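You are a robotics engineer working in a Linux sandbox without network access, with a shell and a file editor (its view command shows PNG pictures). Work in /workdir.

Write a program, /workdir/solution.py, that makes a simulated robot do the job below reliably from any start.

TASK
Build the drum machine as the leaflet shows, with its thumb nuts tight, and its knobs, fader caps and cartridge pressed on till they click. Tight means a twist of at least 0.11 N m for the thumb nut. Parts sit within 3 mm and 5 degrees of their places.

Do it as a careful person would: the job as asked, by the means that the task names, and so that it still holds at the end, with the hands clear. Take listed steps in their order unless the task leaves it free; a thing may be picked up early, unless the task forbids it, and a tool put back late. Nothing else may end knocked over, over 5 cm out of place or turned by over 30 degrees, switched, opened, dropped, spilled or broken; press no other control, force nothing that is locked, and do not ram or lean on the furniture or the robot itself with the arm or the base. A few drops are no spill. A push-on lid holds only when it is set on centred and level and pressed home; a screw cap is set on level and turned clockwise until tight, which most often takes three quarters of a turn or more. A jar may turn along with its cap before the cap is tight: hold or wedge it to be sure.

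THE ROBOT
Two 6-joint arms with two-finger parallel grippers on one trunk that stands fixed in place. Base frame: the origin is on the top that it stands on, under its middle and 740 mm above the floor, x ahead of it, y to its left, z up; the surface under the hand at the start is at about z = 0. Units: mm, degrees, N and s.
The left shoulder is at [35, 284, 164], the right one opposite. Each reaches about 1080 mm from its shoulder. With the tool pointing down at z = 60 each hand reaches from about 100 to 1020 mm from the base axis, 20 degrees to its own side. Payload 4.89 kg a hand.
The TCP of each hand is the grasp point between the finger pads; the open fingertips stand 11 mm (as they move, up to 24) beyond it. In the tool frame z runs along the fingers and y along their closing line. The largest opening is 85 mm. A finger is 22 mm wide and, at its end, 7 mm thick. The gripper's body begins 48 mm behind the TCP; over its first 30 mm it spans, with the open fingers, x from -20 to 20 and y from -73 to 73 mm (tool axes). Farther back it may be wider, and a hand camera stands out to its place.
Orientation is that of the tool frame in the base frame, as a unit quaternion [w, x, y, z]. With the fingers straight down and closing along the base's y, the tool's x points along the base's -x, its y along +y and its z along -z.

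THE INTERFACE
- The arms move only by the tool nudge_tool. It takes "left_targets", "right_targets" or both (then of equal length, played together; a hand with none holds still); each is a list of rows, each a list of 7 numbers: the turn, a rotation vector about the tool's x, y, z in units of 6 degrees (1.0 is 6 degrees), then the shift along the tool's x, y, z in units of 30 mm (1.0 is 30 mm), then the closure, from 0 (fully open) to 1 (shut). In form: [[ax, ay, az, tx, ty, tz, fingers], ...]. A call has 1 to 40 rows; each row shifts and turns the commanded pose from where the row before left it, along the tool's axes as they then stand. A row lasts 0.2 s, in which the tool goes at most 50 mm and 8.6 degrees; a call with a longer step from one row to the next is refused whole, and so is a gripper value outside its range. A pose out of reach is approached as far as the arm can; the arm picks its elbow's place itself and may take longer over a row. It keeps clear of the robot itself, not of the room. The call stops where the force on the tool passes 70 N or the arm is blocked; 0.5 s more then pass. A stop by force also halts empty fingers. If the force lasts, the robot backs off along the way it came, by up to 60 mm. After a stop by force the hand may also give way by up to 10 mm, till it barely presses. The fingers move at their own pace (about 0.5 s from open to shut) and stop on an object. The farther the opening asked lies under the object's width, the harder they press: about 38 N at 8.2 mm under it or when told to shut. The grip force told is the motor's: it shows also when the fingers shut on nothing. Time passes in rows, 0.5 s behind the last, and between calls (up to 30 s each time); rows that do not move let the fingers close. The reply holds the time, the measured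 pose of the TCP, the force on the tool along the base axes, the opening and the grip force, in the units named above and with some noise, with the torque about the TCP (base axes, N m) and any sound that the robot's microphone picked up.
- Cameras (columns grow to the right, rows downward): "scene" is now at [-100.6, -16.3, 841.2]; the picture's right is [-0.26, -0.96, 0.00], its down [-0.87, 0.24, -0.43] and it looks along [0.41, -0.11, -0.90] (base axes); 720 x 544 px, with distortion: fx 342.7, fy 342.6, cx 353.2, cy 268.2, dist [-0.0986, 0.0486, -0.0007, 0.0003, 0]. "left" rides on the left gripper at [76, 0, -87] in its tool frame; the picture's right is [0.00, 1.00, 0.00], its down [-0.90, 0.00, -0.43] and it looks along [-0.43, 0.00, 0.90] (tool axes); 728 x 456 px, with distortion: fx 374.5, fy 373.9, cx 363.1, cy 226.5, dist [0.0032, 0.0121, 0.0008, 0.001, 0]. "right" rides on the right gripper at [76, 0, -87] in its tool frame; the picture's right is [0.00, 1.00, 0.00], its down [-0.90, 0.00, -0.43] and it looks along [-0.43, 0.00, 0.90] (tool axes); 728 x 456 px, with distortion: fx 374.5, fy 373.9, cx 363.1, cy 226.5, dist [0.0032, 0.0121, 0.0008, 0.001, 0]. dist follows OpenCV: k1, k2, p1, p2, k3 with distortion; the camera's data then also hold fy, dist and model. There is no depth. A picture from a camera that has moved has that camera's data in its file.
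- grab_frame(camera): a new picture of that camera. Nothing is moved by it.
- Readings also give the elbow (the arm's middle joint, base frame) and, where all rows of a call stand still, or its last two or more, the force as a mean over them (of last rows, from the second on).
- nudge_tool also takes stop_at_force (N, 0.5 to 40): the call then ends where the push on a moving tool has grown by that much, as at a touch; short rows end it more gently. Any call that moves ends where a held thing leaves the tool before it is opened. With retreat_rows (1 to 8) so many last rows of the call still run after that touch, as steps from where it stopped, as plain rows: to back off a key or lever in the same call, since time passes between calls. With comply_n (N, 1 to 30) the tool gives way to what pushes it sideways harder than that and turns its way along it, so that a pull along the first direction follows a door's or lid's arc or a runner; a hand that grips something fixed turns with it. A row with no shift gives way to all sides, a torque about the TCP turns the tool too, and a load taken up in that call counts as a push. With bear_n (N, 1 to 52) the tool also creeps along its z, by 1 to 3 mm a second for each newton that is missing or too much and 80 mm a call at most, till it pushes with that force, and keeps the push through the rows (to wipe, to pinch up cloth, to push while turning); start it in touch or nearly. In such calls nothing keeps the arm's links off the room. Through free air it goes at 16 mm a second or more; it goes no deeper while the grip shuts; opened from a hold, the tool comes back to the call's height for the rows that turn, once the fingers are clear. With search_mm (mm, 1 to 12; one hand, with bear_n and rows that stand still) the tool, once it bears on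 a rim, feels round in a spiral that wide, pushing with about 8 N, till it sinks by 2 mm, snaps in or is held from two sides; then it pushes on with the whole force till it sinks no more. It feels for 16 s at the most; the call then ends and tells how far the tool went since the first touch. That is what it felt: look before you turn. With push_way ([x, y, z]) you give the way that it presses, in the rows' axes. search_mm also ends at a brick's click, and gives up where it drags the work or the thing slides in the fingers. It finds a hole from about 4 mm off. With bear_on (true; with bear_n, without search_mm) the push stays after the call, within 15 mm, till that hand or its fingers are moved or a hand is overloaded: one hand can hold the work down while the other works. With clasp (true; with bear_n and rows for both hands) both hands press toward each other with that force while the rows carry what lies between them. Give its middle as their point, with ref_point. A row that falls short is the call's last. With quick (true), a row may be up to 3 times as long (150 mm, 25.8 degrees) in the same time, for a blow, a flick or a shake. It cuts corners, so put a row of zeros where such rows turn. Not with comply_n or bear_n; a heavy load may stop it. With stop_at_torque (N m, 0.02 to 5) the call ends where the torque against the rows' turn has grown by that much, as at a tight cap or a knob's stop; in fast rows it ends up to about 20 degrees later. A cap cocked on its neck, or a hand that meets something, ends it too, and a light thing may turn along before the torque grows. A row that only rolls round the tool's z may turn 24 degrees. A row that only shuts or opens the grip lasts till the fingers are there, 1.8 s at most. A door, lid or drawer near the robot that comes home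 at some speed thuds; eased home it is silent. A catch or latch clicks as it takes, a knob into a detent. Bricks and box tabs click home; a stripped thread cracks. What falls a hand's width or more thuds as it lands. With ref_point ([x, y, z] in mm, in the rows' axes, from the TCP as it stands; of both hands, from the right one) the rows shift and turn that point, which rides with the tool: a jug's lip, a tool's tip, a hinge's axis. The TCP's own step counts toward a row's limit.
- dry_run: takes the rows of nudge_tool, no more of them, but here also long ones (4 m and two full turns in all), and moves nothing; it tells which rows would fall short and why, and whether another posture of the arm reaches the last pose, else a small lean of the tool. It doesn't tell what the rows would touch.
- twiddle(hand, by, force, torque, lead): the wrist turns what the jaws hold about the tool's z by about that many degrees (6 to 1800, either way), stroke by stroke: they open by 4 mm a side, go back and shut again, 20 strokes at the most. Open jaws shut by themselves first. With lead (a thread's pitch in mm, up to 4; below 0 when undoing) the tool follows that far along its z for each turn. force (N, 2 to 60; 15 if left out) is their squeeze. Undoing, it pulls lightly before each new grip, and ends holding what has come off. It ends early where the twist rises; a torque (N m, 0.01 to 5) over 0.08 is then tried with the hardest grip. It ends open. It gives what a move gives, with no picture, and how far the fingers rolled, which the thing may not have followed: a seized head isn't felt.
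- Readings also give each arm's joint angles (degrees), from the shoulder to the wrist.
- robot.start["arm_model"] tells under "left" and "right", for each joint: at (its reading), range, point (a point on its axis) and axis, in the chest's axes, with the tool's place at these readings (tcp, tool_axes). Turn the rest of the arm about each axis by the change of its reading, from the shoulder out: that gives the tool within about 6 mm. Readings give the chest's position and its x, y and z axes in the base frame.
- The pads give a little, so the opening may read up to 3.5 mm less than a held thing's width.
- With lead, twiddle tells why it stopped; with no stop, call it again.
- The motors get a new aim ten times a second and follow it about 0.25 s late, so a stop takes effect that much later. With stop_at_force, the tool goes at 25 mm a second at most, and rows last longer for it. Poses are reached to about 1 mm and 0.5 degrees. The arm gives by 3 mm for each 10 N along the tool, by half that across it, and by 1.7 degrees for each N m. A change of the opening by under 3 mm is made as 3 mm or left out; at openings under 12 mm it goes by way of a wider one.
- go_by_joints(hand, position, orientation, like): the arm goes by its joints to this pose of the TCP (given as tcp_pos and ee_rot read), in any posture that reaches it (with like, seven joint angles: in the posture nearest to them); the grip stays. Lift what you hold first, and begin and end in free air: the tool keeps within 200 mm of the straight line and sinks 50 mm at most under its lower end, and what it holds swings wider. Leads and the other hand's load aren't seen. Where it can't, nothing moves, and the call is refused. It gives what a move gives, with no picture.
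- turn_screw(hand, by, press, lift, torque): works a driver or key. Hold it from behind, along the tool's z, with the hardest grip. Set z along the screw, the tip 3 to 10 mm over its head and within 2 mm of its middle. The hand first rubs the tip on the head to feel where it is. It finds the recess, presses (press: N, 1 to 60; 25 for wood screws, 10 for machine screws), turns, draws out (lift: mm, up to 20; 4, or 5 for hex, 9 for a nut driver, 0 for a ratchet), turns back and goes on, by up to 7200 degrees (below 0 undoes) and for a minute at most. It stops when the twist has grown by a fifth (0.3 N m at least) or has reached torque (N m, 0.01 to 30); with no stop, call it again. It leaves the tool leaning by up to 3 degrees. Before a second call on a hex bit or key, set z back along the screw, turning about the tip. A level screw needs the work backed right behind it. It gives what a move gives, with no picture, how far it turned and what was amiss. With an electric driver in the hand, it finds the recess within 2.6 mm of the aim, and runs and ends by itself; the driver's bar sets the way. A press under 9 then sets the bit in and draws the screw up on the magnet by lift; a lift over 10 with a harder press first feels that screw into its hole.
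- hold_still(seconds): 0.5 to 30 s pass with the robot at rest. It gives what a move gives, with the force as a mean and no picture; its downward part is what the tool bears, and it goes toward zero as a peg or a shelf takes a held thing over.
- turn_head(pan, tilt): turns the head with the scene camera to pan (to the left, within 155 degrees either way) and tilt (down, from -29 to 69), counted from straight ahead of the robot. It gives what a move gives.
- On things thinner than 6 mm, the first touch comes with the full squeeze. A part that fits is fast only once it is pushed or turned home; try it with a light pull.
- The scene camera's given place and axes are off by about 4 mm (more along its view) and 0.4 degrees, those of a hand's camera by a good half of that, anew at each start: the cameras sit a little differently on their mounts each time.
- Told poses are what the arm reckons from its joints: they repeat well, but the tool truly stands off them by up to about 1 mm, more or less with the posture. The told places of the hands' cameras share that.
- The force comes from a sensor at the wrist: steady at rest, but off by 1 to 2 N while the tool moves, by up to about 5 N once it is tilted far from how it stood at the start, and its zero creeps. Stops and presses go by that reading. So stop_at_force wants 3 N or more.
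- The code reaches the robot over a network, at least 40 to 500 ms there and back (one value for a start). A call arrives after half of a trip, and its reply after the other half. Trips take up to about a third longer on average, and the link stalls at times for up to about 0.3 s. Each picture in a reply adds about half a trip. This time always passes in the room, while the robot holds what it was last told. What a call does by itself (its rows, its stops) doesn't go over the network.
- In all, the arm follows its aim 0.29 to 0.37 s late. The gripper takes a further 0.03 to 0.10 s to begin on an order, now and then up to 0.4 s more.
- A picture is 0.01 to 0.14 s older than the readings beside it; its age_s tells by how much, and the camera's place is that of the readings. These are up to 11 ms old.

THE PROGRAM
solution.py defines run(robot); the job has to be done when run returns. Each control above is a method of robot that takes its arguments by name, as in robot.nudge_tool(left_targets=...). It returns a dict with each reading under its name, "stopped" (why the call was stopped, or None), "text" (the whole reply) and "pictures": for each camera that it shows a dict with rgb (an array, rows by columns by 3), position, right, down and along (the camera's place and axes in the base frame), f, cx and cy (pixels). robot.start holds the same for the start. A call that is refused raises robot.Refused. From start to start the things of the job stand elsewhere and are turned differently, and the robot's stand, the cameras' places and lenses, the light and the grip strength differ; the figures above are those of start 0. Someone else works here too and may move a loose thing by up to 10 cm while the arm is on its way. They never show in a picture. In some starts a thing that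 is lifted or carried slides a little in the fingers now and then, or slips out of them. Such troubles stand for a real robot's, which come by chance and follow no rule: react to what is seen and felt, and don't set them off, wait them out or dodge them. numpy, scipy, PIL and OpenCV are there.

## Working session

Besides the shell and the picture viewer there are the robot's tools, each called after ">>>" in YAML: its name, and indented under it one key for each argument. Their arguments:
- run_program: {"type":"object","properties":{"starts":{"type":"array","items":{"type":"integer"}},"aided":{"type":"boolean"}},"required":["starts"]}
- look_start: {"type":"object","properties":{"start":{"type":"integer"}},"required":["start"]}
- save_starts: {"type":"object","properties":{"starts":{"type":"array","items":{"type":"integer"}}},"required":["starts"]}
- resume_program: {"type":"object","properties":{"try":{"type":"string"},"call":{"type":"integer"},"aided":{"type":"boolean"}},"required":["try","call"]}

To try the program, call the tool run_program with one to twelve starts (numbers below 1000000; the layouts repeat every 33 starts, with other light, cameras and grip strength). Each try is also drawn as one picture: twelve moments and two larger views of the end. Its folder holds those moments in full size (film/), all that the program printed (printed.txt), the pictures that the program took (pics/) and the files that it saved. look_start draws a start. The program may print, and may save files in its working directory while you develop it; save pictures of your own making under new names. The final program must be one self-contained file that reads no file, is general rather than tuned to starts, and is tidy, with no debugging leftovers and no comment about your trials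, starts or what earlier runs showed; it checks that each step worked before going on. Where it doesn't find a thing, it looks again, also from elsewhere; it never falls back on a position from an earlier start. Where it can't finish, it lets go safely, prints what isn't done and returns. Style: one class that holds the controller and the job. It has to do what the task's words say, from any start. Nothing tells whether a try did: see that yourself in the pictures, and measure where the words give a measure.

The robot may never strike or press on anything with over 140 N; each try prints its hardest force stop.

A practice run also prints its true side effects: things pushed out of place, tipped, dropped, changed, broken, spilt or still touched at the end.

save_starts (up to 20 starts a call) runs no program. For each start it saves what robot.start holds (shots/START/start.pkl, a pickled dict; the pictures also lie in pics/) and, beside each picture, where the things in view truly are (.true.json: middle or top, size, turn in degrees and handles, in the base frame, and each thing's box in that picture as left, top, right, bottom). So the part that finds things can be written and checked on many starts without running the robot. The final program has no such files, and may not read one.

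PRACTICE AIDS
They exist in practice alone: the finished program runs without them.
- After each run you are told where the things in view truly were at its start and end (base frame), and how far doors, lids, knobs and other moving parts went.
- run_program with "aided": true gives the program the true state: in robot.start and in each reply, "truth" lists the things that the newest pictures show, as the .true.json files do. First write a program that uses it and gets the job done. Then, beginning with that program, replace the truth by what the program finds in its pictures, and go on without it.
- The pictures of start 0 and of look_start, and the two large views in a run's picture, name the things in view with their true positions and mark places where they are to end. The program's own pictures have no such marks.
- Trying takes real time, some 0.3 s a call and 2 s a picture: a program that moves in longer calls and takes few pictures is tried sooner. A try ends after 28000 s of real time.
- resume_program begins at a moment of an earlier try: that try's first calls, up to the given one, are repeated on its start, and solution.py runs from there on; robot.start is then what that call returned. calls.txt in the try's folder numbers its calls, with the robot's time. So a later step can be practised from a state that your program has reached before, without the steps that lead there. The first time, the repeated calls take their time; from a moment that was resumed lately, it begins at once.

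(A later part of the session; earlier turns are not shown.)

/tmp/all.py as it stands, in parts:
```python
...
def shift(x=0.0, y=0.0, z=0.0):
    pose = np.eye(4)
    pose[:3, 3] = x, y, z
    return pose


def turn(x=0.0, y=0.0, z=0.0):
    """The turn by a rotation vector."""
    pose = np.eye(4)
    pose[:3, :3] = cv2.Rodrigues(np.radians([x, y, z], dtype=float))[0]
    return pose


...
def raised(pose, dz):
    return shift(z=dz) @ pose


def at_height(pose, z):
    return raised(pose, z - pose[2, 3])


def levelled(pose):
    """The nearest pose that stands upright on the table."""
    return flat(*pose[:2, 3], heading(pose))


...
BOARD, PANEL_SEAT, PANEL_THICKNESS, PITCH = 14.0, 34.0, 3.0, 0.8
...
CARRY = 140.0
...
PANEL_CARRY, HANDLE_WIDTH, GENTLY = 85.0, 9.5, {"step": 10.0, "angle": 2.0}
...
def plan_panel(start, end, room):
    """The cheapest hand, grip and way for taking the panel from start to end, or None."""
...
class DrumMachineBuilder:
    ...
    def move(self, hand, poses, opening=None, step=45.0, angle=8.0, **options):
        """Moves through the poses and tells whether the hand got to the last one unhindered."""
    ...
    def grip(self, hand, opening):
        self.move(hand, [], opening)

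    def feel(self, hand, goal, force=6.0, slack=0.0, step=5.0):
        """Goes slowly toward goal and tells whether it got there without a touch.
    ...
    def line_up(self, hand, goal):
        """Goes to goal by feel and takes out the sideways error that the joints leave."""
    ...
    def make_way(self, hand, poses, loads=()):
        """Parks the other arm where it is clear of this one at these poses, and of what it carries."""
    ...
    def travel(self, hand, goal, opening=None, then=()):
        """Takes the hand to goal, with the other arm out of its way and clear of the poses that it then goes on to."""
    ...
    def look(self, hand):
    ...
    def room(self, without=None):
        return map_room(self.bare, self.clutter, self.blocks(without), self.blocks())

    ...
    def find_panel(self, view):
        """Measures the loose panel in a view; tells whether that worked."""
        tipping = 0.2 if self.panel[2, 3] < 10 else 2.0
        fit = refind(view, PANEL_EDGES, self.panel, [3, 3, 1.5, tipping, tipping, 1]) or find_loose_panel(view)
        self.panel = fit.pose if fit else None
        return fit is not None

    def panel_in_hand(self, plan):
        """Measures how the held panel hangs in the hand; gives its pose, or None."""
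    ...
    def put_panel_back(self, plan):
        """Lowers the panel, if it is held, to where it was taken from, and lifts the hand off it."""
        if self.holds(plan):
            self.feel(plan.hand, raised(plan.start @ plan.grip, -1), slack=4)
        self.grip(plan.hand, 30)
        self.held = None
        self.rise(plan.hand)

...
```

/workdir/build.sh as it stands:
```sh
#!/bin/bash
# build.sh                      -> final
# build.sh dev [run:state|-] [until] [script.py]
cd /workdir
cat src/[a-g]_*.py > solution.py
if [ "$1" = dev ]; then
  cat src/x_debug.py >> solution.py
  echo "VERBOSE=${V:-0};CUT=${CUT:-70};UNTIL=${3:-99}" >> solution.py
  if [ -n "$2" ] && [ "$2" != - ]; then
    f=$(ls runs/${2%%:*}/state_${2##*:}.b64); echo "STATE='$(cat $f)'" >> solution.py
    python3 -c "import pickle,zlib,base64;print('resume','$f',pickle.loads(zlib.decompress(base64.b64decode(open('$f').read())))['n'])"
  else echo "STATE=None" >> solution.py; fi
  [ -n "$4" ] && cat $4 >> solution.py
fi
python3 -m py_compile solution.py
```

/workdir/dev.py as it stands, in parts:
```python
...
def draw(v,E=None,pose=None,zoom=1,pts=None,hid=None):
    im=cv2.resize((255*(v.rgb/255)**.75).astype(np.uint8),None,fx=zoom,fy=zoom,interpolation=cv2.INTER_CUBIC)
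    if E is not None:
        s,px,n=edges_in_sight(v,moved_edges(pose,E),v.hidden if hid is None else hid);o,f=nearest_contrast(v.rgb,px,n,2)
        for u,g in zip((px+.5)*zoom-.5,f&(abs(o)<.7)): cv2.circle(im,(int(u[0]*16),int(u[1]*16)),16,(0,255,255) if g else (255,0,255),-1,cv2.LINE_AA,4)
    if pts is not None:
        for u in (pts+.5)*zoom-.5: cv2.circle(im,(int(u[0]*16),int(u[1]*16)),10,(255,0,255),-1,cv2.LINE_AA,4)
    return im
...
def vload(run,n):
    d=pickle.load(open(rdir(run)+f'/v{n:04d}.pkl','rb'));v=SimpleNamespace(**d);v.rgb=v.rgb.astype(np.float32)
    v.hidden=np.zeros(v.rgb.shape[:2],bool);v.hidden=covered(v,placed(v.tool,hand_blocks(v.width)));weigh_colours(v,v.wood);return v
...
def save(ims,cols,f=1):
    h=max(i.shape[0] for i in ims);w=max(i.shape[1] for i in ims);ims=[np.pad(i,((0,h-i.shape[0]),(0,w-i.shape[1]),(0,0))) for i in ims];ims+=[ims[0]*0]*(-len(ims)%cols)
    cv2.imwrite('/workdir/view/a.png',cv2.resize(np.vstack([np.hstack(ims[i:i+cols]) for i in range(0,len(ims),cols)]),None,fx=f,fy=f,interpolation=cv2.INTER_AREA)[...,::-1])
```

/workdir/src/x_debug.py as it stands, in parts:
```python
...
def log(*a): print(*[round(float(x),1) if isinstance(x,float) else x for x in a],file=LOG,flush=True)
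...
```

```bash
cd /workdir && sed -n '/== 9 panel/,$p' runs/040_start119/log.txt | cut -c1-190 | head -120
```

```text
== 9 panel #205 t=432 cpu=13
 panel #205 left [ 257.1 -563.4   -1.6    0.    -0.    92.5] cost 7 [131.8 -22.   27.8  -4.3   0.1 -88.5]
   .206 nudge r  [-192.2, -281.7, 661.5] F [0.4, -0.7, -0.4] w 0.0  
   .207 nudge r  [-227.3, -287.1, 666.3] F [0.2, -0.7, 0.1] w 0.0  
   .208 nudge l  [288.6, -334.7, 244.4] F [-0.1, -0.6, -0.2] w 30.1  
   .209 nudge l  [288.7, -334.6, 244.3] F [0.1, -0.7, -0.2] w 30.1  
   .210 nudge l  [288.5, -334.7, 139.8] F [-0.3, -0.6, 0.7] w 30.1  
   .211 nudge l  [288.5, -334.7, 140.0] F [-0.1, -0.6, 0.7] w 30.1  
   .212 look l
   .213 nudge l  [272.7, -432.7, 139.3] F [0.4, 0.2, 0.5] w 30.1  
   .214 look l
   .215 nudge l  [278.1, -432.8, 124.8] F [-0.1, 0.2, 0.8] w 30.1  
   .216 nudge l {'stop_at_force': 6.0} [277.7, -433.2, 33.9] F [0.4, -0.4, 0.3] w 30.1  
   .217 nudge l  [278.3, -432.0, 34.0] F [0.8, -0.2, 0.3] w 30.1  
   .218 nudge l  [278.2, -432.0, 34.0] F [0.9, -0.3, 0.2] w 14.7  
   .219 nudge l {'stop_at_force': 4.0} [278.1, -432.1, 27.8] F [0.3, 0.2, 1.9] w 14.7 stopped in row 4 (left hand):  changed  
   .220 nudge l  [278.0, -432.1, 28.0] F [0.2, -0.3, 1.1] w 10.2  
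   .221 nudge l  [318.3, -431.4, 112.4] F [0.0, 0.0, -3.2] w 10.2  
   .222 look l
  panel in hand #222 (array([132.6, -20.9,  27.7,  -4.2,  -0.3, -88.4]), array([ 365.1,   -9.1,   84.8,    0.4,   -0. , -177.3])) []
   .223 nudge l  [353.0, -326.8, 112.5] F [0.3, -0.1, -3.2] w 10.2  
   .224 look l
  panel in hand #224 (array([132.5, -20.9,  27.4,  -4.3,  -0.3, -88.2]), array([ 260.1,   24.7,   84.7,   -0.1,   -0.2, -177.5])) []
   .225 nudge l  [474.9, -303.6, 112.4] F [0.1, -0.4, -3.0] w 10.2  
   .226 nudge l  [477.5, -307.4, 112.0] F [-0.4, -0.1, -3.4] w 10.2  
   .227 look l
  panel in hand #227 (array([132.5, -20.9,  27.5,  -4.8,   0.6, -86.4]), array([126.8,  32. ,  83.1,  -1.2,  -0.5, 107.2])) []
   .228 nudge l  [371.4, -360.1, 113.3] F [-0.2, -1.3, -0.4] w 10.2  
   .229 nudge l  [291.8, -332.8, 113.3] F [1.3, -0.5, -0.9] w 10.2  
   .230 look l
  panel in hand #230 None []
   .231 nudge l  [291.7, -332.9, 193.1] F [0.0, 0.1, -3.8] w 10.9  
   .232 nudge l  [462.8, -344.0, 193.8] F [-0.2, -0.7, -3.4] w 10.9  
   .233 nudge l  [462.9, -344.0, 193.6] F [-0.3, -0.7, -3.4] w 10.9  
   .234 nudge l  [423.3, -275.1, 192.6] F [0.5, 0.1, -3.5] w 10.9  
   .235 nudge l  [317.3, -430.0, 193.2] F [0.3, 1.2, -2.8] w 10.9  
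   .236 nudge l {'stop_at_force': 6.19} [277.2, -431.4, 30.3] F [-0.2, 1.5, 2.4] w 9.9  
   .237 nudge l  [277.0, -431.0, 30.4] F [0.2, 0.1, 0.2] w 30.4  
   .238 nudge l  [277.0, -431.0, 30.4] F [0.2, 0.1, 0.4] w 30.4  
   .239 nudge l  [277.3, -431.4, 141.8] F [1.0, 0.3, -0.5] w 30.4  
   .240 nudge l  [277.3, -431.4, 141.7] F [0.7, 0.5, -0.5] w 30.4  
  !lay_panel #240 False [ 364.1  -50.5    0.1    0.1   -0.2 -177.4]
 panel #240 left [ 261.7 -563.7    0.2    0.1   -0.1   92.4] cost 7 [131.8 -22.   27.8  -4.3   0.1 -88.5]
   .241 nudge l  [291.4, -332.2, 142.0] F [-0.1, 0.1, 0.6] w 30.4  
   .242 nudge l  [291.4, -332.3, 141.8] F [0.0, 0.2, 0.8] w 30.4  
   .243 look l
   .244 nudge l  [277.7, -431.6, 140.4] F [-0.1, 0.4, -0.1] w 30.4  
   .245 look l
  !take_panel FAILED #245
 panel #245 left [ 252.4 -562.1    0.5    0.2   -0.1   88.5] cost 7 [131.8 -22.   27.8  -4.3   0.1 -88.5]
   .246 nudge l  [291.4, -332.3, 141.1] F [-0.1, -0.7, -0.1] w 30.4  
   .247 look l
   .248 nudge l  [277.9, -431.8, 139.4] F [0.0, 0.1, 0.2] w 30.4  
   .249 look l
   .250 nudge l  [277.9, -431.5, 125.1] F [0.4, -0.4, 1.0] w 30.4  
   .251 nudge l {'stop_at_force': 6.0} [278.3, -432.0, 34.0] F [-0.3, -0.1, 1.0] w 30.4  
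   .252 nudge l  [278.4, -432.0, 34.1] F [-0.2, 0.0, 0.8] w 30.4  
   .253 nudge l  [277.4, -432.5, 34.2] F [0.2, 0.3, 1.0] w 30.4  
   .254 nudge l  [277.5, -432.5, 34.3] F [0.2, 0.1, 0.8] w 30.4  
   .255 nudge l  [277.9, -431.4, 34.1] F [0.0, -0.1, 0.6] w 15.4  
   .256 nudge l {'stop_at_force': 4.0} [277.8, -431.7, 27.5] F [0.0, 0.0, 1.5] w 15.7 stopped in row 4 (left hand):  changed  
   .257 nudge l  [277.8, -431.7, 27.7] F [-0.1, 0.1, 0.4] w 10.2  
   .258 nudge l  [322.3, -430.2, 112.8] F [-0.3, 0.2, -3.7] w 10.2  
   .259 look l
  panel in hand #259 (array([132.5, -20.8,  27.7,  -4. ,   0.1, -88.9]), array([362.7, -13.1,  86.1,  -0.1,   0.4, 179. ])) []
   .260 nudge l  [359.0, -326.5, 112.1] F [-0.1, -0.1, -3.0] w 10.2  
   .261 look l
  panel in hand #261 (array([132.5, -20.8,  27.6,  -4.1,   0.2, -88.4]), array([258.5,  22.2,  84.6,  -0.1,  -0.1, 178.6])) []
   .262 nudge l  [474.8, -308.6, 112.1] F [0.1, 0.4, -3.1] w 10.2  
   .263 nudge l  [477.2, -312.7, 112.6] F [0.3, 0.5, -2.7] w 10.2  
   .264 look l
  panel in hand #264 (array([132.5, -20.7,  27.5,  -4.6,   0.8, -86.8]), array([126.8,  31.2,  84.3,  -0.5,  -0.4, 105.1])) []
   .265 nudge l  [369.7, -359.7, 112.5] F [0.5, 0.1, -3.0] w 10.2  
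   .266 nudge l  [291.4, -332.4, 111.6] F [0.7, 0.3, -3.1] w 10.2  
   .267 look l
  panel in hand #267 (array([132.6, -20.8,  27.6,  -4.7,   1.3, -86.7]), array([ 0.2, -0.3, 84.3, -0.2,  0.1, -0.2])) []
   .268 nudge l  [291.7, -331.9, 111.6] F [-0.1, -0.3, -2.4] w 10.2  
   .269 look l
  panel in hand #269 (array([132.5, -20.8,  27.7,  -4.7,   1.3, -86.6]), array([-0.3,  0.3, 84.4,  0.4,  0.1, -0.2])) []
   .270 nudge l {'stop_at_force': 6.19} [291.7, -332.9, 82.0] F [-0.4, 0.7, -2.7] w 10.2  
   .271 nudge l  [292.4, -332.1, 81.1] F [0.0, 0.0, -2.4] w 10.2  
   .272 nudge l  [292.4, -332.1, 81.0] F [-0.2, 0.1, -2.4] w 10.2  
   .273 nudge l  [291.4, -332.0, 81.0] F [-0.2, 0.0, -2.4] w 10.2  
   .274 nudge l {'stop_at_force': 6.19} [291.8, -333.1, 63.0] F [-0.1, 0.7, -1.0] w 10.2 stopped in row 13 (left hand):  changed 
   .275 look l
  panel in hand #275 (array([132.3, -21. ,  27.7,  -3.6,   2.5, -86.8]), array([ 0.2, -0.2, 39.7, -0.4,  1.9,  0. ])) []
   .276 nudge l  [292.6, -330.1, 111.3] F [0.6, 4.3, -3.6] w 10.2  
   .277 nudge l  [292.6, -330.2, 111.3] F [0.7, 4.1, -3.8] w 10.2  
   .278 look l
  panel in hand #278 None []
   .279 nudge l  [292.1, -330.1, 192.3] F [0.1, 0.3, -3.1] w 10.2  
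   .280 nudge l  [292.1, -330.1, 192.3] F [0.0, 0.1, -3.0] w 10.2  
   .281 nudge l  [460.5, -341.6, 191.4] F [0.4, -1.1, -0.3] w 8.0  
   .282 nudge l  [460.5, -341.6, 191.3] F [0.6, -0.8, -0.8] w 8.0  
  !#283 nudge l  [446.8, -283.7, 196.3] F [1.7, -2.0, -0.3] w 0.0 stopped in row 34 (left hand): the held thing left the tool; the commanded pose is now the measured one 
  !LOST #283 0.0 [ 446.8 -283.7  196.3   -4.4    1.4  -36.3]
   .284 nudge l  [448.0, -286.2, 199.5] F [4.5, -9.2, 5.0] w 30.1  
   .285 nudge l  [447.9, -286.0, 199.2] F [4.3, -8.8, 4.7] w 30.1  
  !lay_panel #285 False [362.9 -59.4   0.3   0.2  -0.2 178.7]
 panel #285 left [ 252.3 -562.5    0.3    0.2   -0.1   88.4] cost 7 [131.8 -22.   27.8  -4.3   0.1 -88.5]
   .286 nudge l  [290.6, -331.3, 140.7] F [0.2, 0.2, 0.5] w 30.1  
   .287 look l
  !case #287 False [ 313.4 -199.9   -0.4   -0.    -0.1  -90.3] [ 313.4 -199.9   -0.4   -0.    -0.1  -90.3]
  !take_panel FAILED #287
   .288 nudge l  [253.5, 317.5, 608.2] F [-0.1, -0.1, 0.2] w 30.1  
   .289 nudge r  [442.9, -42.1, 332.6] F [-0.4, -1.1, 0.1] w 0.0  
   .290 nudge r  [442.8, -42.0, 332.7] F [0.0, -1.1, 0.2] w 0.0  
   .291 nudge r  [439.9, -40.3, 329.7] F [-0.2, -0.8, -0.2] w 0.0  
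   .292 look r
  !case #292 False [ 313.4 -199.9   -0.4   -0.    -0.1  -90.3] [ 313.4 -199.9   -0.4   -0.    -0.1  -90.3]
  !scout #292 right [440 -40   0]
   .293 nudge r  [160.4, -226.3, 607.3] F [0.5, -0.7, -0.4] w 0.0  
   .294 nudge l  [439.8, 119.7, 330.8] F [-0.1, 0.4, 1.0] w 0.0  
   .295 look l
  !case #295 False [ 313.4 -199.9   -0.4   -0.    -0.1  -90.3] [ 313.4 -199.9   -0.4   -0.    -0.1  -90.3]
  !scout #295 left [440 120  40]
   .296 nudge l  [159.5, 225.2, 608.5] F [0.2, -0.4, 0.0] w 0.0  
   .297 nudge r  [429.7, -400.2, 330.0] F [-0.9, -0.3, 0.3] w 0.0  
   .298 look r
  !case #298 False [ 313.4 -199.9   -0.4   -0.    -0.1  -90.3] [ 313.4 -199.9   -0.4   -0.    -0.1  -90.3]
```

```bash
cd /workdir && cat > s1.py <<'E'
import glob,re
for d in sorted(glob.glob('runs/0[234]*_start*')):
    try: L=open(d+'/log.txt').read()
    except: continue
    if 'panel in hand' not in L or '== 0 survey' not in L: continue
    held=[[float(x) for x in m.group(1).split()] for m in re.finditer(r'held #\d+ \w+ \[([^\]]*)\]',L)]
    sl=sum(h[2]>2.8 for h in held)
    lost=len(re.findall('!LOST',L))
    bad=len(re.findall(r'panel in hand #\d+ None|!lay_panel',L))
    ys=[m.group(1) for m in re.finditer(r'panel in hand #\d+ \(array\(\[([^\]]*)\]',L)]
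    ys=[[float(x) for x in y.split(',')] for y in ys]
    print(d[5:],'held',len(held),'slid',sl,'lost',lost,'BAD' if bad else '   ',bad, 'y',abs(ys[0][1]) if ys else None,'z',[round(y[2]) for y in ys][:8],'maxpitch',max(abs(y[4]) for y in ys) if ys else None)
E
python3 s1.py
```

```text
024_start0 held 8 slid 0 lost 1 BAD 1 y 21.3 z [34] maxpitch 0.0
024_start1 held 13 slid 0 lost 1     0 y 21.8 z [34, 34, 34] maxpitch 1.2
024_start12 held 15 slid 0 lost 1     0 y 22.2 z [34, 34, 34] maxpitch 0.6
024_start2 held 31 slid 1 lost 1     0 y 22.7 z [34, 34, 34] maxpitch 1.2
025_start4 held 8 slid 0 lost 0 BAD 6 y 22.3 z [33, 33, 34] maxpitch 0.3
025_start5 held 19 slid 0 lost 1     0 y 22.6 z [34, 34, 34] maxpitch 0.7
025_start6 held 11 slid 0 lost 1     0 y 22.6 z [34, 34, 33] maxpitch 0.7
025_start7 held 19 slid 1 lost 0     0 y 22.2 z [33, 33, 33] maxpitch 0.4
025_start8 held 19 slid 1 lost 0     0 y 22.1 z [33, 32, 32] maxpitch 0.2
025_start9 held 19 slid 0 lost 1 BAD 2 y 21.7 z [34, 34, 33, 33] maxpitch 0.5
028_start0 held 19 slid 0 lost 0     0 y 21.5 z [28, 28, 28, 28, 28] maxpitch 1.0
028_start1 held 19 slid 0 lost 1 BAD 2 y 21.5 z [28, 28, 28, 27, 28, 28, 28] maxpitch 0.9
028_start10 held 19 slid 0 lost 0     0 y 22.2 z [28, 28, 28, 28, 28] maxpitch 0.6
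028_start11 held 19 slid 0 lost 1 BAD 4 y 22.0 z [28, 27, 27, 28, 27, 27, 27, 27] maxpitch 0.2
028_start12 held 19 slid 1 lost 0     0 y 22.6 z [28, 27, 28, 27, 27] maxpitch 0.8
028_start17 held 11 slid 0 lost 1     0 y 21.5 z [28, 28, 28, 27, 27] maxpitch 0.3
028_start4 held 19 slid 0 lost 0     0 y 22.3 z [27, 27, 27, 26, 27] maxpitch 0.6
028_start6 held 19 slid 0 lost 0     0 y 22.3 z [28, 28, 28, 28, 28] maxpitch 0.1
032_start14 held 19 slid 0 lost 0     0 y 22.4 z [28, 28, 28, 27, 27, 27] maxpitch 0.2
032_start15 held 19 slid 0 lost 0     0 y 20.9 z [28, 27, 27, 27, 27, 27] maxpitch 0.4
032_start16 held 19 slid 0 lost 1     0 y 23.0 z [28, 28, 28, 28, 28, 28] maxpitch 0.2
032_start18 held 19 slid 0 lost 0     0 y 22.8 z [27, 28, 27, 27, 27, 27] maxpitch 0.5
032_start19 held 19 slid 0 lost 1     0 y 21.4 z [28, 28, 28, 27, 28, 27] maxpitch 0.3
032_start20 held 19 slid 0 lost 0 BAD 2 y 21.5 z [28, 28, 28, 28, 28, 28, 28, 28] maxpitch 1.1
032_start21 held 19 slid 0 lost 1     0 y 21.4 z [28, 28, 28, 28, 28, 28] maxpitch 0.5
033_start13 held 19 slid 0 lost 2     0 y 21.7 z [27, 27, 27, 27, 27, 27] maxpitch 0.4
033_start22 held 20 slid 0 lost 2     0 y 21.8 z [27, 27, 27, 27, 27, 27] maxpitch 0.7
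033_start23 held 11 slid 0 lost 2     0 y 22.4 z [28, 27, 27, 27, 27, 27] maxpitch 0.4
033_start25 held 19 slid 0 lost 0     0 y 22.5 z [27, 28, 28, 29, 29, 29, 30, 30] maxpitch 41.5
033_start26 held 19 slid 0 lost 1     0 y 21.9 z [28, 28, 28, 28, 28, 28] maxpitch 1.5
033_start27 held 19 slid 0 lost 0     0 y 22.0 z [28, 28, 28, 27, 27, 27] maxpitch 0.6
033_start28 held 19 slid 0 lost 0     0 y 22.7 z [28, 28, 28, 27, 28, 28] maxpitch 0.3
035_start29 held 18 slid 0 lost 12     0 y 22.4 z [28, 28, 28, 28, 28, 28] maxpitch 0.4
035_start3 held 16 slid 0 lost 12     0 y 22.5 z [28, 28, 27, 27, 27, 28] maxpitch 0.1
035_start30 held 18 slid 0 lost 9     0 y 23.3 z [28, 27, 28, 28, 28, 28] maxpitch 1.0
035_start31 held 18 slid 0 lost 12     0 y 22.4 z [28, 28, 28, 28, 28, 28] maxpitch 0.1
037_start23 held 19 slid 0 lost 5     0 y 22.7 z [28, 28, 27, 27, 27, 27] maxpitch 0.3
037_start24 held 18 slid 0 lost 3     0 y 22.8 z [28, 28, 27, 27, 27, 27] maxpitch 0.1
037_start30 held 19 slid 0 lost 1 BAD 2 y 20.8 z [27, 27, 28, 27, 28, 28, 28, 28] maxpitch 1.1
037_start32 held 18 slid 0 lost 3     0 y 22.3 z [27, 27, 27, 27, 27, 27] maxpitch 0.6
038_start100 held 19 slid 0 lost 0     0 y 21.7 z [28, 28, 28, 28, 28, 28] maxpitch 0.8
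038_start101 held 19 slid 0 lost 1     0 y 22.0 z [28, 28, 28, 27, 28, 28] maxpitch 0.1
038_start102 held 27 slid 0 lost 0     0 y 22.3 z [27, 27, 27, 27, 26, 26] maxpitch 0.2
038_start103 held 21 slid 0 lost 3     0 y 21.1 z [28, 28, 28, 27, 27, 27] maxpitch 0.1
038_start104 held 19 slid 0 lost 1     0 y 23.2 z [28, 28, 28, 27, 27, 28] maxpitch 1.1
038_start105 held 19 slid 0 lost 2     0 y 22.2 z [28, 28, 28, 28, 28, 28] maxpitch 0.3
038_start106 held 19 slid 0 lost 0     0 y 22.3 z [28, 28, 28, 28, 27, 28] maxpitch 0.1
038_start107 held 19 slid 0 lost 1     0 y 21.8 z [28, 28, 28, 27, 28, 28] maxpitch 0.2
038_start108 held 19 slid 0 lost 2     0 y 21.4 z [27, 27, 27, 27, 27, 27] maxpitch 0.4
038_start110 held 19 slid 0 lost 2 BAD 4 y 21.8 z [28, 28, 28, 28, 27, 27, 27] maxpitch 0.4
038_start111 held 19 slid 0 lost 1     0 y 21.8 z [28, 28, 28, 28, 28, 27] maxpitch 0.3
040_start112 held 19 slid 0 lost 0     0 y 21.8 z [28, 28, 28, 28, 28, 28] maxpitch 0.7
040_start113 held 19 slid 0 lost 1     0 y 21.2 z [28, 28, 28, 27, 27, 28] maxpitch 0.2
040_start114 held 19 slid 0 lost 0     0 y 21.7 z [28, 27, 27, 27, 27, 28] maxpitch 0.4
040_start115 held 19 slid 0 lost 0     0 y 22.4 z [28, 28, 28, 28, 28, 28] maxpitch 0.2
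040_start116 held 19 slid 0 lost 1 BAD 2 y 21.6 z [27, 27, 27, 27, 27, 27, 27, 26] maxpitch 1.3
040_start117 held 19 slid 1 lost 2     0 y 22.0 z [28, 28, 28, 27, 27, 27] maxpitch 0.6
040_start118 held 19 slid 0 lost 0     0 y 22.1 z [27, 28, 28, 27, 27, 27] maxpitch 0.2
040_start119 held 8 slid 0 lost 2 BAD 4 y 20.9 z [28, 27, 28, 28, 28, 28, 28, 28] maxpitch 2.5
040_start120 held 19 slid 0 lost 2     0 y 20.5 z [28, 28, 27, 27, 27, 27] maxpitch 2.2
040_start121 held 19 slid 0 lost 1     0 y 21.6 z [28, 28, 28, 28, 28, 28] maxpitch 0.6
040_start122 held 19 slid 0 lost 1     0 y 22.5 z [28, 28, 28, 28, 28, 28] maxpitch 0.2
040_start123 held 20 slid 0 lost 1     0 y 21.7 z [27, 27, 27, 27, 27, 27] maxpitch 0.4
```

```bash
cd /workdir && cat > s1.py <<'E'
from dev import *
ims=[draw(vload('040_start119',n)) for n in (249,259,230,275,278,287)]
save(ims,2)
E
python3 s1.py
```

```text
(no output)
```

View /workdir/view/a.png

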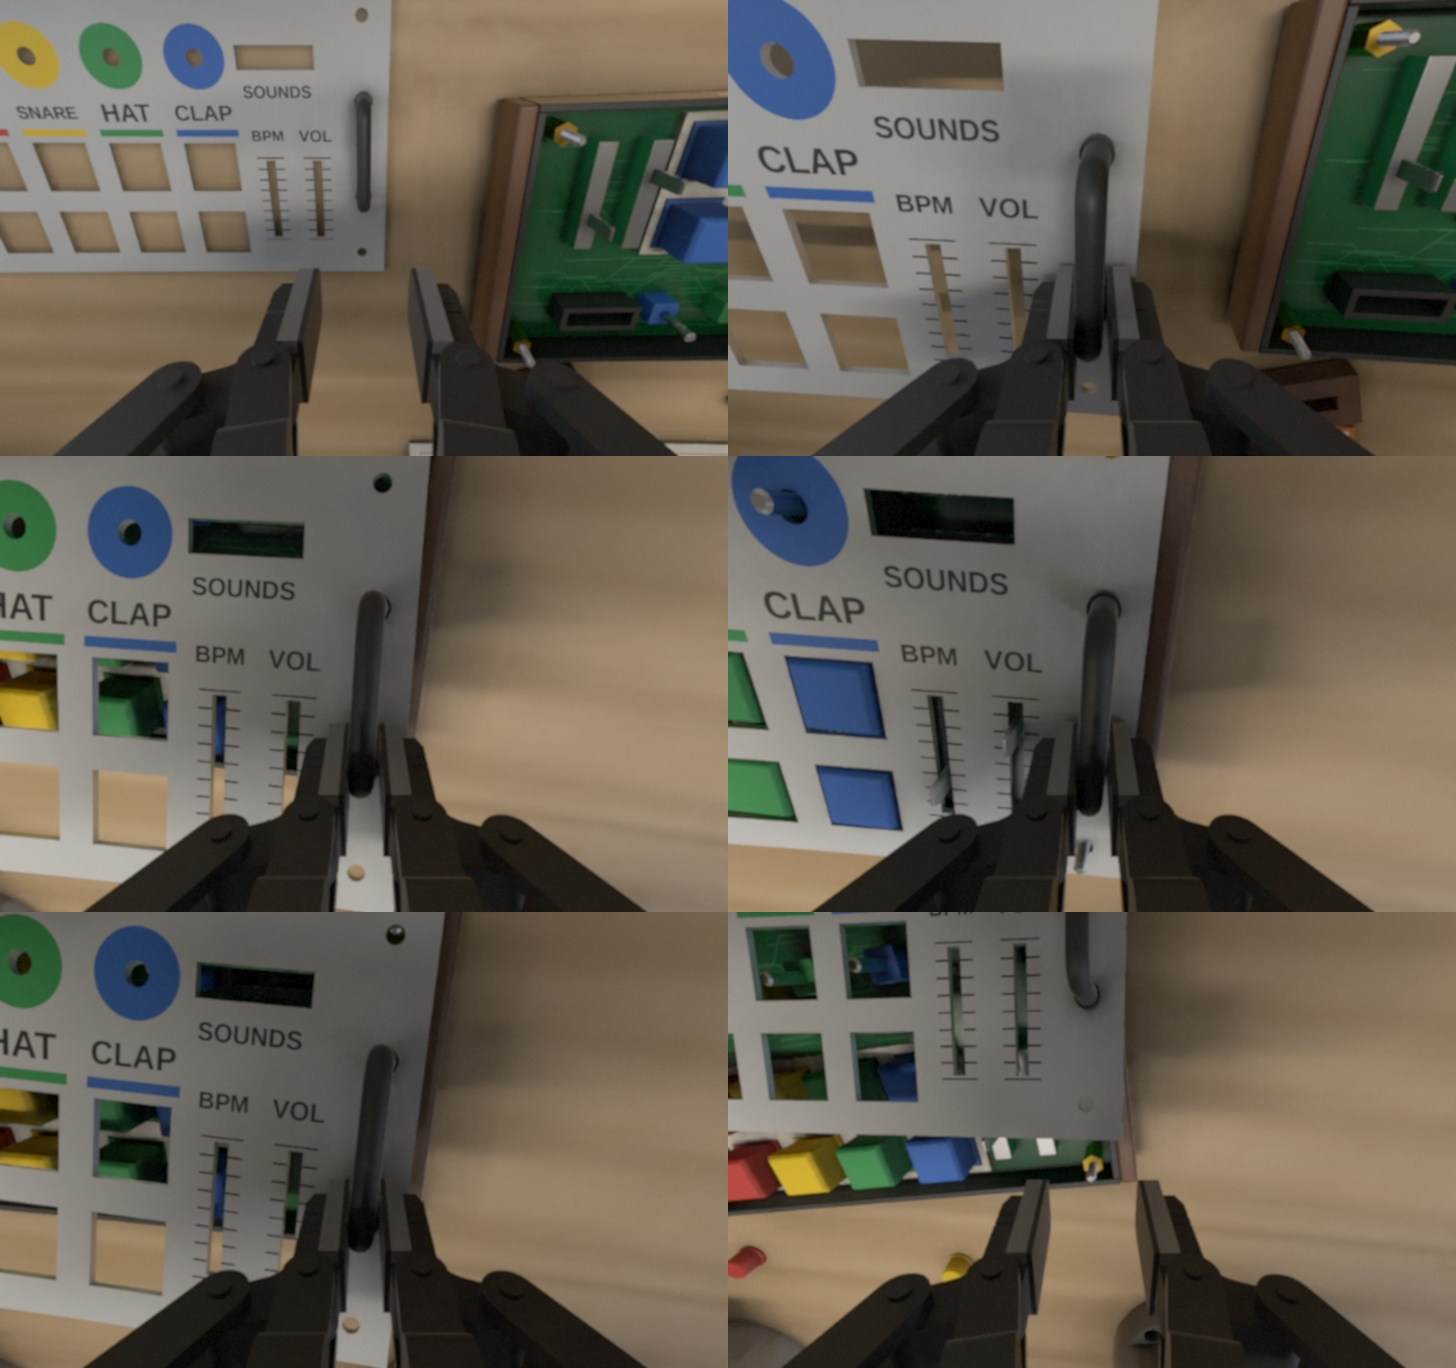

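```bash
cd /workdir && cp -r src src_v6 && cat > e11.py <<'E'
def script(s):
    plan=plan_panel(s.panel, raised(s.case, PANEL_SEAT), s.room(without=s.panel));hand=plan.hand
    pick0,hang0=plan.pick.copy(),plan.grip.copy();sg=np.sign(pick0[1,3])
    for y in (19,22,25,28,20.5,23.5,26.5,30):
        d=shift(y=sg*(y-22));plan.pick,plan.grip=d@pick0,d@hang0
        log('!Y',y)
        s.travel(hand, at_height(s.panel @ plan.pick, CARRY), 30, [pose @ plan.grip for pose in plan.way]);s.find_panel(s.look(hand))
        plan.start=levelled(s.panel)
        s.make_way(hand, [pose @ plan.grip for pose in plan.way], map(panel_body, plan.way))
        s.line_up(hand, raised(plan.start @ plan.pick, 6));s.grip(hand, 15);s.feel(hand, raised(s.aim[hand], -12), 4, slack=8);s.grip(hand, 0);s.held=plan
        top=at_height(plan.start,85)@plan.grip
        s.move(hand, [raised(s.aim[hand], 25), top], **GENTLY)
        ok=s.panel_in_hand(plan) is not None
        for k,(dz,a) in enumerate(((0,4),(15,0),(0,8),(30,0),(45,0))):
            if not ok: break
            s.move(hand,[raised(top,dz)@turn(z=a),top]*8,step=48.0,angle=8.4)
            ok=s.panel_in_hand(plan) is not None
        s.put_panel_back(plan)
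E
./build.sh dev 040_start119:09 10 e11.py
```

```text
resume runs/040_start119/state_09.b64 205
```

>>> resume_program:
  try: "040_start119"
  call: 205

```text
start 119: the program ran to its end; ended at 661 s after 95 calls; force stops 0; side effects: dm panel is still touched; picture: runs/041_start119/film.png
truly, at the start (base frame, mm): drum machine case middle [313.0, -200.0, 25.0], turned -90.0 degrees; red pad middle [349.0, 168.0, 15.0], turned -136.0 degrees; red pad middle [187.0, -91.0, 15.0], turned -11.0 degrees; yellow pad middle [235.0, 9.0, 15.0], turned -10.0 degrees; yellow pad middle [45.0, 204.0, 15.0], turned -84.0 degrees; green pad middle [605.0, 106.0, 15.0], turned 162.0 degrees; green pad middle [474.0, -219.0, 15.0], turned -138.0 degrees; blue pad middle [249.0, 124.0, 15.0], turned -52.0 degrees; blue pad middle [165.0, 64.0, 15.0], turned 39.0 degrees; top panel middle [261.0, -564.0, 18.0], turned 92.0 degrees; thumb nut middle [445.0, 92.0, 8.0], turned -57.0 degrees; thumb nut middle [520.0, 179.0, 8.0], turned 144.0 degrees; thumb nut middle [349.0, 38.0, 8.0], turned 24.0 degrees; thumb nut middle [189.0, 0.0, 8.0], turned -13.0 degrees; red knob middle [133.0, -37.0, 9.0], turned -25.0 degrees; yellow knob middle [140.0, -217.0, 9.0], turned -158.0 degrees
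truly, at the end (base frame, mm): drum machine case middle [313.0, -200.0, 25.0], turned -90.0 degrees; red pad middle [302.0, -108.0, 29.0], turned 180.0 degrees; red pad middle [258.0, -108.0, 29.0], turned 0.0 degrees; yellow pad middle [302.0, -152.0, 29.0], turned 0.0 degrees; yellow pad middle [258.0, -152.0, 29.0], turned -90.0 degrees; green pad middle [303.0, -196.0, 29.0], turned 180.0 degrees; green pad middle [258.0, -196.0, 29.0], turned -90.0 degrees; blue pad middle [302.0, -240.0, 29.0], turned -90.0 degrees; blue pad middle [258.0, -240.0, 29.0], turned 0.0 degrees; top panel middle [201.0, -543.0, 53.0], turned 69.0 degrees; thumb nut middle [445.0, 92.0, 8.0], turned -57.0 degrees; thumb nut middle [520.0, 179.0, 8.0], turned 144.0 degrees; thumb nut middle [349.0, 38.0, 8.0], turned 24.0 degrees; thumb nut middle [189.0, 0.0, 8.0], turned -13.0 degrees; red knob middle [133.0, -37.0, 9.0], turned -25.0 degrees; yellow knob middle [140.0, -217.0, 9.0], turned -158.0 degrees
CRASH
```

```bash
cd /workdir && grep -E '!|panel in' runs/041_start119/log.txt | cut -c1-150 | head -70; tail -12 runs/041_start119/log.txt | cut -c1-200
```

```text
!Y 19
  panel in hand #220 (array([132.5, -18.1,  27.7,  -4.2,  -0.1, -88.3]), array([ 363. ,  -50.2,   85.2,    0.1,    0.1, -177.8])) []
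  panel in hand #222 (array([132.4, -18.1,  27.7,  -4.6,   0.3, -86.7]), array([ 362.3,  -53.6,   84.7,    0. ,   -0. , -179.3])) []
  panel in hand #224 (array([132.3, -18.1,  27.8,  -4.6,   0.4, -86.7]), array([ 363.6,  -53.3,   84.6,   -0. ,   -0. , -179.3])) []
  panel in hand #226 None []
!Y 22
  panel in hand #240 (array([132.5, -20.7,  27.7,  -4. ,   0.1, -88.6]), array([362. , -57.7,  85.4,  -0.2,   0.4, 178.2])) []
  panel in hand #242 (array([132.5, -20.7,  27.7,  -4.4,   0.4, -87.3]), array([361.6, -60.7,  84.8,  -0.1,   0. , 176.7])) []
  panel in hand #244 (array([132.5, -20.7,  27.7,  -4.4,   0.4, -87.2]), array([361.4, -61.6,  84.9,  -0.2,  -0. , 176.7])) []
  panel in hand #246 None []
!Y 25
  panel in hand #262 (array([132.7, -24.4,  27.7,  -4.1,  -0.1, -88.3]), array([360. , -65.3,  86. ,   0.6,   0.3, 176.5])) []
  panel in hand #264 (array([132.7, -24.3,  27.8,  -4.4,   0.1, -87.1]), array([359.3, -68.9,  84. ,  -0. ,  -0.2, 174.9])) []
  panel in hand #266 (array([132.7, -24.3,  27.7,  -4.4,   0.1, -87. ]), array([358.9, -68.9,  83.9,  -0.1,  -0.2, 174.9])) []
  panel in hand #268 None []
!Y 28
  panel in hand #283 (array([132.8, -27.9,  27.9,  -4.3,   2.4, -87.9]), array([354.6, -84.7,  83.6,  -2.1,  -0. , 170.6])) []
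  panel in hand #285 (array([133. , -27.7,  27.9,  -4.7,   2.2, -86.5]), array([353.6, -88.2,  82.1,  -1.8,  -0.7, 169.1])) []
  panel in hand #287 (array([133. , -27.8,  27.9,  -4.8,   2.2, -86.5]), array([353.3, -88.4,  82.6,  -2.3,  -0.5, 169.1])) []
  panel in hand #289 (array([133.6, -28.9,  28.6,  -5.5,   5.3, -77.5]), array([ 343.6, -106.2,   76.1,   -4.9,   -2.2,  160.3])) []
  panel in hand #291 (array([134.3, -33.9,  34.4,  -4.4,   3.5, -76.6]), array([ 342.2, -113.7,   75.9,   -2.9,   -0.5,  159.5])) []
  panel in hand #294 (array([136.2, -33.1,  39.1, -10.6,  -1.3, -76.6]), array([ 338.6, -114.3,   63.4,    2.8,   -5.6,  159.4])) []
!Y 20.5
  !CRASH Traceback (most recent call last):
  File "solution.py", line 2035, in run
    try: script(s)
         ~~~~~~^^^
  File "solution.py", line 2048, in script
    plan.start=levelled(s.panel)
               ~~~~~~~~^^^^^^^^^
  File "solution.py", line 69, in levelled
    return flat(*pose[:2, 3], heading(pose))
                 ~~~~^^^^^^^
TypeError: 'NoneType' object is not subscriptable

END #300 t=660
```

```bash
cd /workdir && cat > s1.py <<'E'
import glob,re
import numpy as np
for d in sorted(glob.glob('runs/0[234]*_start*')):
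    try: L=open(d+'/log.txt').read()
    except: continue
    if int(d[5:8])<28 or int(d[5:8])>40: continue
    out=[]
    for m in re.finditer(r'panel in hand #(\d+) (None|\(array\(\[([^\]]*)\]\), array\(\[([^\]]*)\])',L):
        if m.group(2)=='None': out.append('None#'+m.group(1));continue
        p=np.array(eval(m.group(4)))
        if p[2]<70 and abs(p[0])<20: out.append('%.1f(%.1f %.1f)'%(p[2]-34+abs(p[3])*85/57.3+abs(p[4])*145/57.3,p[3],p[4]))
    if out: print(d[5:].replace('_start',':'),*out,end=' | ')
E
python3 s1.py; echo; for r in 028_start1 028_start11 032_start20 037_start30 038_start110 040_start116; do echo "## $r"; grep -B5 -m1 -E 'panel in hand #[0-9]+ None' runs/$r/log.txt | cut -c1-170; done
```

```text
028:0 0.7(0.2 0.1) | 028:1 None#205 0.2(0.1 -0.0) | 028:10 0.6(0.0 0.1) | 028:11 None#202 None#224 None#247 1.2(-0.3 0.2) | 028:12 0.9(-0.1 0.1) | 028:17 0.5(-0.1 0.0) | 028:4 0.4(-0.1 0.0) | 028:6 -0.1(0.0 0.0) | 032:14 0.5(-0.1 -0.0) | 032:15 0.3(-0.1 0.1) | 032:16 0.1(0.0 -0.1) | 032:18 1.3(-0.0 0.3) | 032:19 2.4(-0.5 0.1) | 032:20 None#218 0.3(0.0 0.1) | 032:21 0.5(-0.0 0.2) | 033:13 -0.2(0.0 -0.0) | 033:22 0.9(0.0 -0.1) | 033:23 0.5(0.1 0.1) | 033:25 17.4(0.1 -0.3) 0.9(-0.1 -0.1) | 033:26 0.2(0.1 0.0) | 033:27 0.5(-0.1 -0.0) | 033:28 -0.1(-0.0 -0.0) | 035:29 0.2(0.0 -0.1) | 035:3 0.2(0.1 0.0) | 035:30 -0.1(-0.1 0.0) | 035:31 0.7(0.2 0.1) | 037:23 0.5(0.1 -0.1) | 037:24 0.5(0.0 0.1) | 037:30 None#218 0.0(-0.1 0.0) | 037:32 0.6(-0.2 0.1) | 038:100 0.4(-0.1 -0.0) | 038:101 1.2(-0.0 0.1) | 038:102 1.6(0.1 0.2) | 038:103 0.1(0.0 0.0) | 038:104 0.9(0.3 0.1) | 038:105 -0.0(-0.0 0.1) | 038:106 0.5(0.0 0.1) | 038:107 1.5(0.1 -0.2) | 038:108 -0.1(-0.0 0.0) | 038:110 None#209 None#228 None#249 0.6(0.1 0.2) | 038:111 1.2(0.1 0.3) | 040:112 -0.0(0.2 -0.0) |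 040:113 1.3(0.2 -0.1) | 040:114 0.4(-0.1 0.0) | 040:115 0.0(-0.0 -0.0) | 040:116 None#212 2.0(-0.4 0.1) | 040:117 0.8(0.0 0.2) | 040:118 2.1(-0.2 0.2) | 040:119 None#230 11.1(-0.4 1.9) None#278 | 040:120 1.2(-0.3 0.0) | 040:121 0.3(-0.0 0.1) | 040:122 -0.2(0.1 -0.0) | 040:123 0.2(-0.1 -0.1) | 
## 028_start1
   .202 nudge r  [479.3, -374.7, 112.7] F [-0.7, 0.5, -3.0] w 10.5  
   .203 look r
  panel in hand #203 (array([132.3,  21.5,  27.6,   4. ,   0.1,  88.2]), array([219.1,  71.9,  84.9,   0.3,  -0.1, 115.3])) [([368.0, -449.0, 103.0], 25.0, 0)]
   .204 nudge r  [505.1, -369.6, 112.4] F [-0.2, 1.3, -2.6] w 10.5  
   .205 look r
  panel in hand #205 None [([373.0, -347.0, 101.0], -19.0, 1)]
## 028_start11
   .198 nudge r  [189.5, -773.3, 33.8] F [-0.2, 0.3, 0.0] w 14.8  
   .199 nudge r {'stop_at_force': 4.0} [189.5, -773.2, 27.3] F [0.2, 0.3, 1.9] w 14.8 stopped in row 4 (right hand):  changed 
   .200 nudge r  [189.5, -773.0, 27.5] F [0.1, 1.9, 1.3] w 10.5  
   .201 nudge r  [185.3, -769.5, 112.9] F [0.1, 0.6, -3.9] w 10.5  
   .202 look r
  panel in hand #202 None [([214.0, -640.0, 92.0], 87.0, 6)]
## 032_start20
   .215 look l
  panel in hand #215 (array([132.4, -21.5,  28.1,   3.9,  -0.2,  91.3]), array([ 260.6,   -4.1,   85.6,    0. ,   -0.1, -177.6])) [([310.0, -460.0, 103.0], 92.0, 0)]
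   .216 nudge l  [215.2, -271.5, 113.4] F [-0.5, -0.6, -1.2] w 10.4  
   .217 nudge l  [210.1, -274.6, 113.1] F [0.3, -1.2, 0.0] w 10.4  
   .218 look l
  panel in hand #218 None [([312.0, -356.0, 71.0], 152.0, 26)]
## 037_start30
   .215 nudge r  [276.2, -487.7, 111.8] F [-0.9, -0.9, -3.9] w 10.4  
   .216 look r
  panel in hand #216 (array([-131.7,  -20.8,   27.3,   -4. ,   -0.2,   87. ]), array([290.2,  49.6,  83. ,  -0. ,   0.5,  31.3])) [([363.0, -590.0, 101.0], -59.0, 1)]
   .217 nudge r  [313.6, -314.1, 112.8] F [0.0, -0.1, -1.8] w 10.4  
   .218 look r
  panel in hand #218 None [([365.0, -436.0, 76.0], -77.0, 20)]
## 038_start110
   .206 nudge r {'stop_at_force': 4.0} [232.7, -768.5, 27.1] F [-0.1, 0.2, 1.4] w 14.8 stopped in row 4 (right hand):  changed 
   .207 nudge r  [232.7, -768.4, 27.3] F [-0.7, 0.9, 1.0] w 10.4  
  !#208 nudge r  [254.2, -768.6, 81.9] F [-0.9, 0.8, -0.7] w 0.0 stopped in row 8 (right hand): the held thing left the tool; the commanded pose is now the measured one 
   .209 look r
  !LOST #209 0.0 [ 254.2 -768.6   81.9   -2.    -0.1 -174.7]
  panel in hand #209 None []
## 040_start116
   .209 nudge r  [405.0, -330.5, 112.6] F [-0.2, -0.1, -3.0] w 10.5  
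   .210 look r
  panel in hand #210 (array([132.3, -21.4,  27.1,   4.1,  -0.6,  92.4]), array([121. ,  15.6,  84.6,  -0.4,  -0.4,  44.2])) []
   .211 nudge r  [290.5, -233.1, 112.5] F [0.7, 0.0, -0.2] w 10.5  
   .212 look r
  panel in hand #212 None []
```

```bash
cd /workdir && sed -n '/== 9 panel/,/== 10/p' runs/033_start25/log.txt | cut -c1-190 | tail -42; sed -n '/== 9 panel/,/== 10/p' runs/038_start110/log.txt | cut -c1-150 | grep -B3 -A3 'None'
```

```text
   .193 nudge r {'stop_at_force': 6.0} [440.5, -550.1, 34.1] F [0.3, -0.9, 0.0] w 29.9  
   .194 nudge r  [440.4, -550.1, 34.1] F [0.2, -0.9, 0.1] w 29.9  
   .195 nudge r  [439.0, -550.6, 34.0] F [-0.2, -0.3, 0.3] w 29.9  
   .196 nudge r  [440.3, -550.0, 34.2] F [-0.4, -0.3, -0.1] w 29.9  
   .197 nudge r  [440.3, -550.0, 34.2] F [-0.5, -0.1, 0.2] w 15.0  
   .198 nudge r {'stop_at_force': 4.0} [439.8, -549.6, 27.2] F [0.2, -1.3, 1.2] w 15.0 stopped in row 4 (right hand):  changed 
   .199 nudge r  [439.8, -549.6, 27.5] F [0.0, -0.7, -0.2] w 10.5  
   .200 nudge r  [440.6, -548.3, 113.2] F [0.3, -0.5, -3.3] w 10.5  
   .201 look r
  panel in hand #201 (array([132.4,  22.5,  27.4,   3.9,   0.1,  88.8]), array([400.4, -13.4,  86.6,  -0.2,   0.2, 107.7])) [([327.0, -620.0, 104.0], 22.0, 0)]
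   .202 nudge r  [489.8, -502.2, 112.6] F [-0.7, -0.3, -3.6] w 10.5  
   .203 look r
  panel in hand #203 (array([132.4,  22.3,  27.6,   4.7,   0.6,  84.1]), array([300.2,  25.1,  83.4,   0.4,  -0.8,  81.9])) [([356.0, -517.0, 100.0], -3.0, 1)]
   .204 nudge r  [458.9, -444.2, 113.0] F [-0.2, -0.2, -3.1] w 10.5  
   .205 look r
  panel in hand #205 (array([132.3,  22.3,  27.6,   5. ,   1.1,  82.4]), array([150.2,  30.4,  84. ,   0.3,  -0.6,  40.4])) [([350.0, -367.0, 102.0], -45.0, 1)]
   .206 nudge r  [340.0, -349.3, 112.8] F [-0.5, -0.1, -2.7] w 10.5  
   .207 look r
  panel in hand #207 (array([133. ,  27.5,  29.2,   5.3,  15.8,  80.1]), array([ 1.4, -2.2, 72.1, 14.3, -2.4,  2.1])) [([301.0, -221.0, 89.0], -83.0, 15)]
   .208 nudge r  [345.0, -350.1, 114.9] F [-0.4, -0.5, -2.7] w 10.5  
   .209 look r
  panel in hand #209 (array([134.5,  32.3,  29.2,   6.2,  28.4,  77. ]), array([ 2.8, -5.6, 71.2, 12.2, -3.6,  3.2])) [([298.0, -222.0, 88.0], -82.0, 13)]
   .210 nudge r {'stop_at_force': 7.16} [350.0, -351.0, 84.7] F [0.0, 0.0, -0.7] w 10.5  
   .211 nudge r  [350.1, -351.1, 84.8] F [-0.1, -0.1, -0.9] w 10.5  
   .212 nudge r  [350.3, -350.5, 84.7] F [0.0, -0.9, -0.8] w 10.5  
   .213 nudge r  [350.3, -350.5, 84.7] F [0.0, -0.8, -0.9] w 10.5  
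   .214 nudge r {'stop_at_force': 7.16} [350.5, -350.8, 80.6] F [0.1, -0.9, -0.4] w 10.5 stopped in row 3 (right hand):  changed 
   .215 nudge r {'stop_at_force': 7.16} [350.4, -350.9, 80.6] F [0.7, -1.0, -0.5] w 10.5 stopped in row 2 (right hand):  changed 
   .216 look r
  panel in hand #216 (array([134.8,  32.6,  29.3,   6.2,  28.7,  74.6]), array([ 1.2, -5.1, 50.5,  0.1, -0.3,  2.1])) [([302.0, -221.0, 68.0], -83.0, 0)]
   .217 nudge r  [350.0, -350.9, 113.6] F [-0.5, -1.1, -1.9] w 9.5  
   .218 look r
  panel in hand #218 (array([136.4,  37.3,  29.6,   5. ,  41.5,  72.5]), array([ 1.9, -5.6, 70.1, 12.9, -2.6,  3.4])) [([297.0, -222.0, 87.0], -82.0, 13)]
   .219 nudge r {'stop_at_force': 7.67} [355.5, -352.4, 84.1] F [-0.2, -0.8, -0.6] w 9.5  
   .220 nudge r {'stop_at_force': 7.67} [355.8, -352.4, 64.8] F [-0.4, -1.0, -1.1] w 8.8 stopped in row 7 (right hand):  changed 
   .221 look r
  panel in hand #221 (array([136.4,  38.4,  30.1,   5.8,  41.1,  73.9]), array([-0.1,  0.3, 34.5, -0.1, -0.1, -0.5])) [([307.0, -219.0, 52.0], -86.0, 0)]
   .222 nudge r  [355.8, -352.4, 65.0] F [-0.6, -0.7, 1.8] w 19.0  
   .223 nudge r  [355.4, -352.5, 139.9] F [-1.1, -1.0, 1.4] w 19.0  
   .224 look r
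  lay_panel #224 True [ 0.2  0.2 34.8  0.3 -0.1 -0.5]
== 10 thumb nut #224 t=447 cpu=23
  !#208 nudge r  [254.2, -768.6, 81.9] F [-0.9, 0.8, -0.7] w 0.0 stopped in row 8 (right hand): the held thing left the tool; the commanded pose is no
   .209 look r
  !LOST #209 0.0 [ 254.2 -768.6   81.9   -2.    -0.1 -174.7]
  panel in hand #209 None []
   .210 nudge r  [254.2, -768.6, 81.8] F [-0.7, 0.6, -0.5] w 30.0  
   .211 nudge r  [254.0, -768.5, 139.8] F [0.0, 0.7, -0.5] w 30.0  
  !take_panel FAILED #211
--
  panel in hand #226 (array([-131.9,  -21.8,   28. ,   -3.8,   -0.2,   88.7]), array([ 340.6,  -69.3,   84.8,   -0.3,   -0.4, -174. ])) []
   .227 nudge r  [447.8, -599.3, 112.8] F [-0.6, 0.3, -2.0] w 10.4  
   .228 look r
  panel in hand #228 None []
   .229 nudge r  [447.8, -599.1, 193.2] F [-0.7, 0.4, -3.1] w 10.4  
   .230 nudge r  [276.9, -768.7, 193.2] F [0.7, 0.8, -0.9] w 10.4  
   .231 nudge r {'stop_at_force': 6.15} [243.0, -768.3, 35.7] F [-1.3, 0.9, 0.2] w 8.5 stopped in row 36 (right hand):  change 
--
  !#248 nudge r  [249.1, -769.0, 70.0] F [-0.6, 0.0, -0.3] w 0.0 stopped in row 6 (right hand): the held thing left the tool; the commanded pose is no
   .249 look r
  !LOST #249 0.0 [ 249.1 -769.    70.    -1.3   -0.2 -168.9]
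  panel in hand #249 None []
   .250 nudge r  [249.2, -769.0, 70.0] F [-0.8, 0.1, -0.4] w 30.0  
   .251 nudge r  [249.2, -769.0, 140.3] F [-0.4, 0.4, -0.9] w 30.0  
  !take_panel FAILED #251
```

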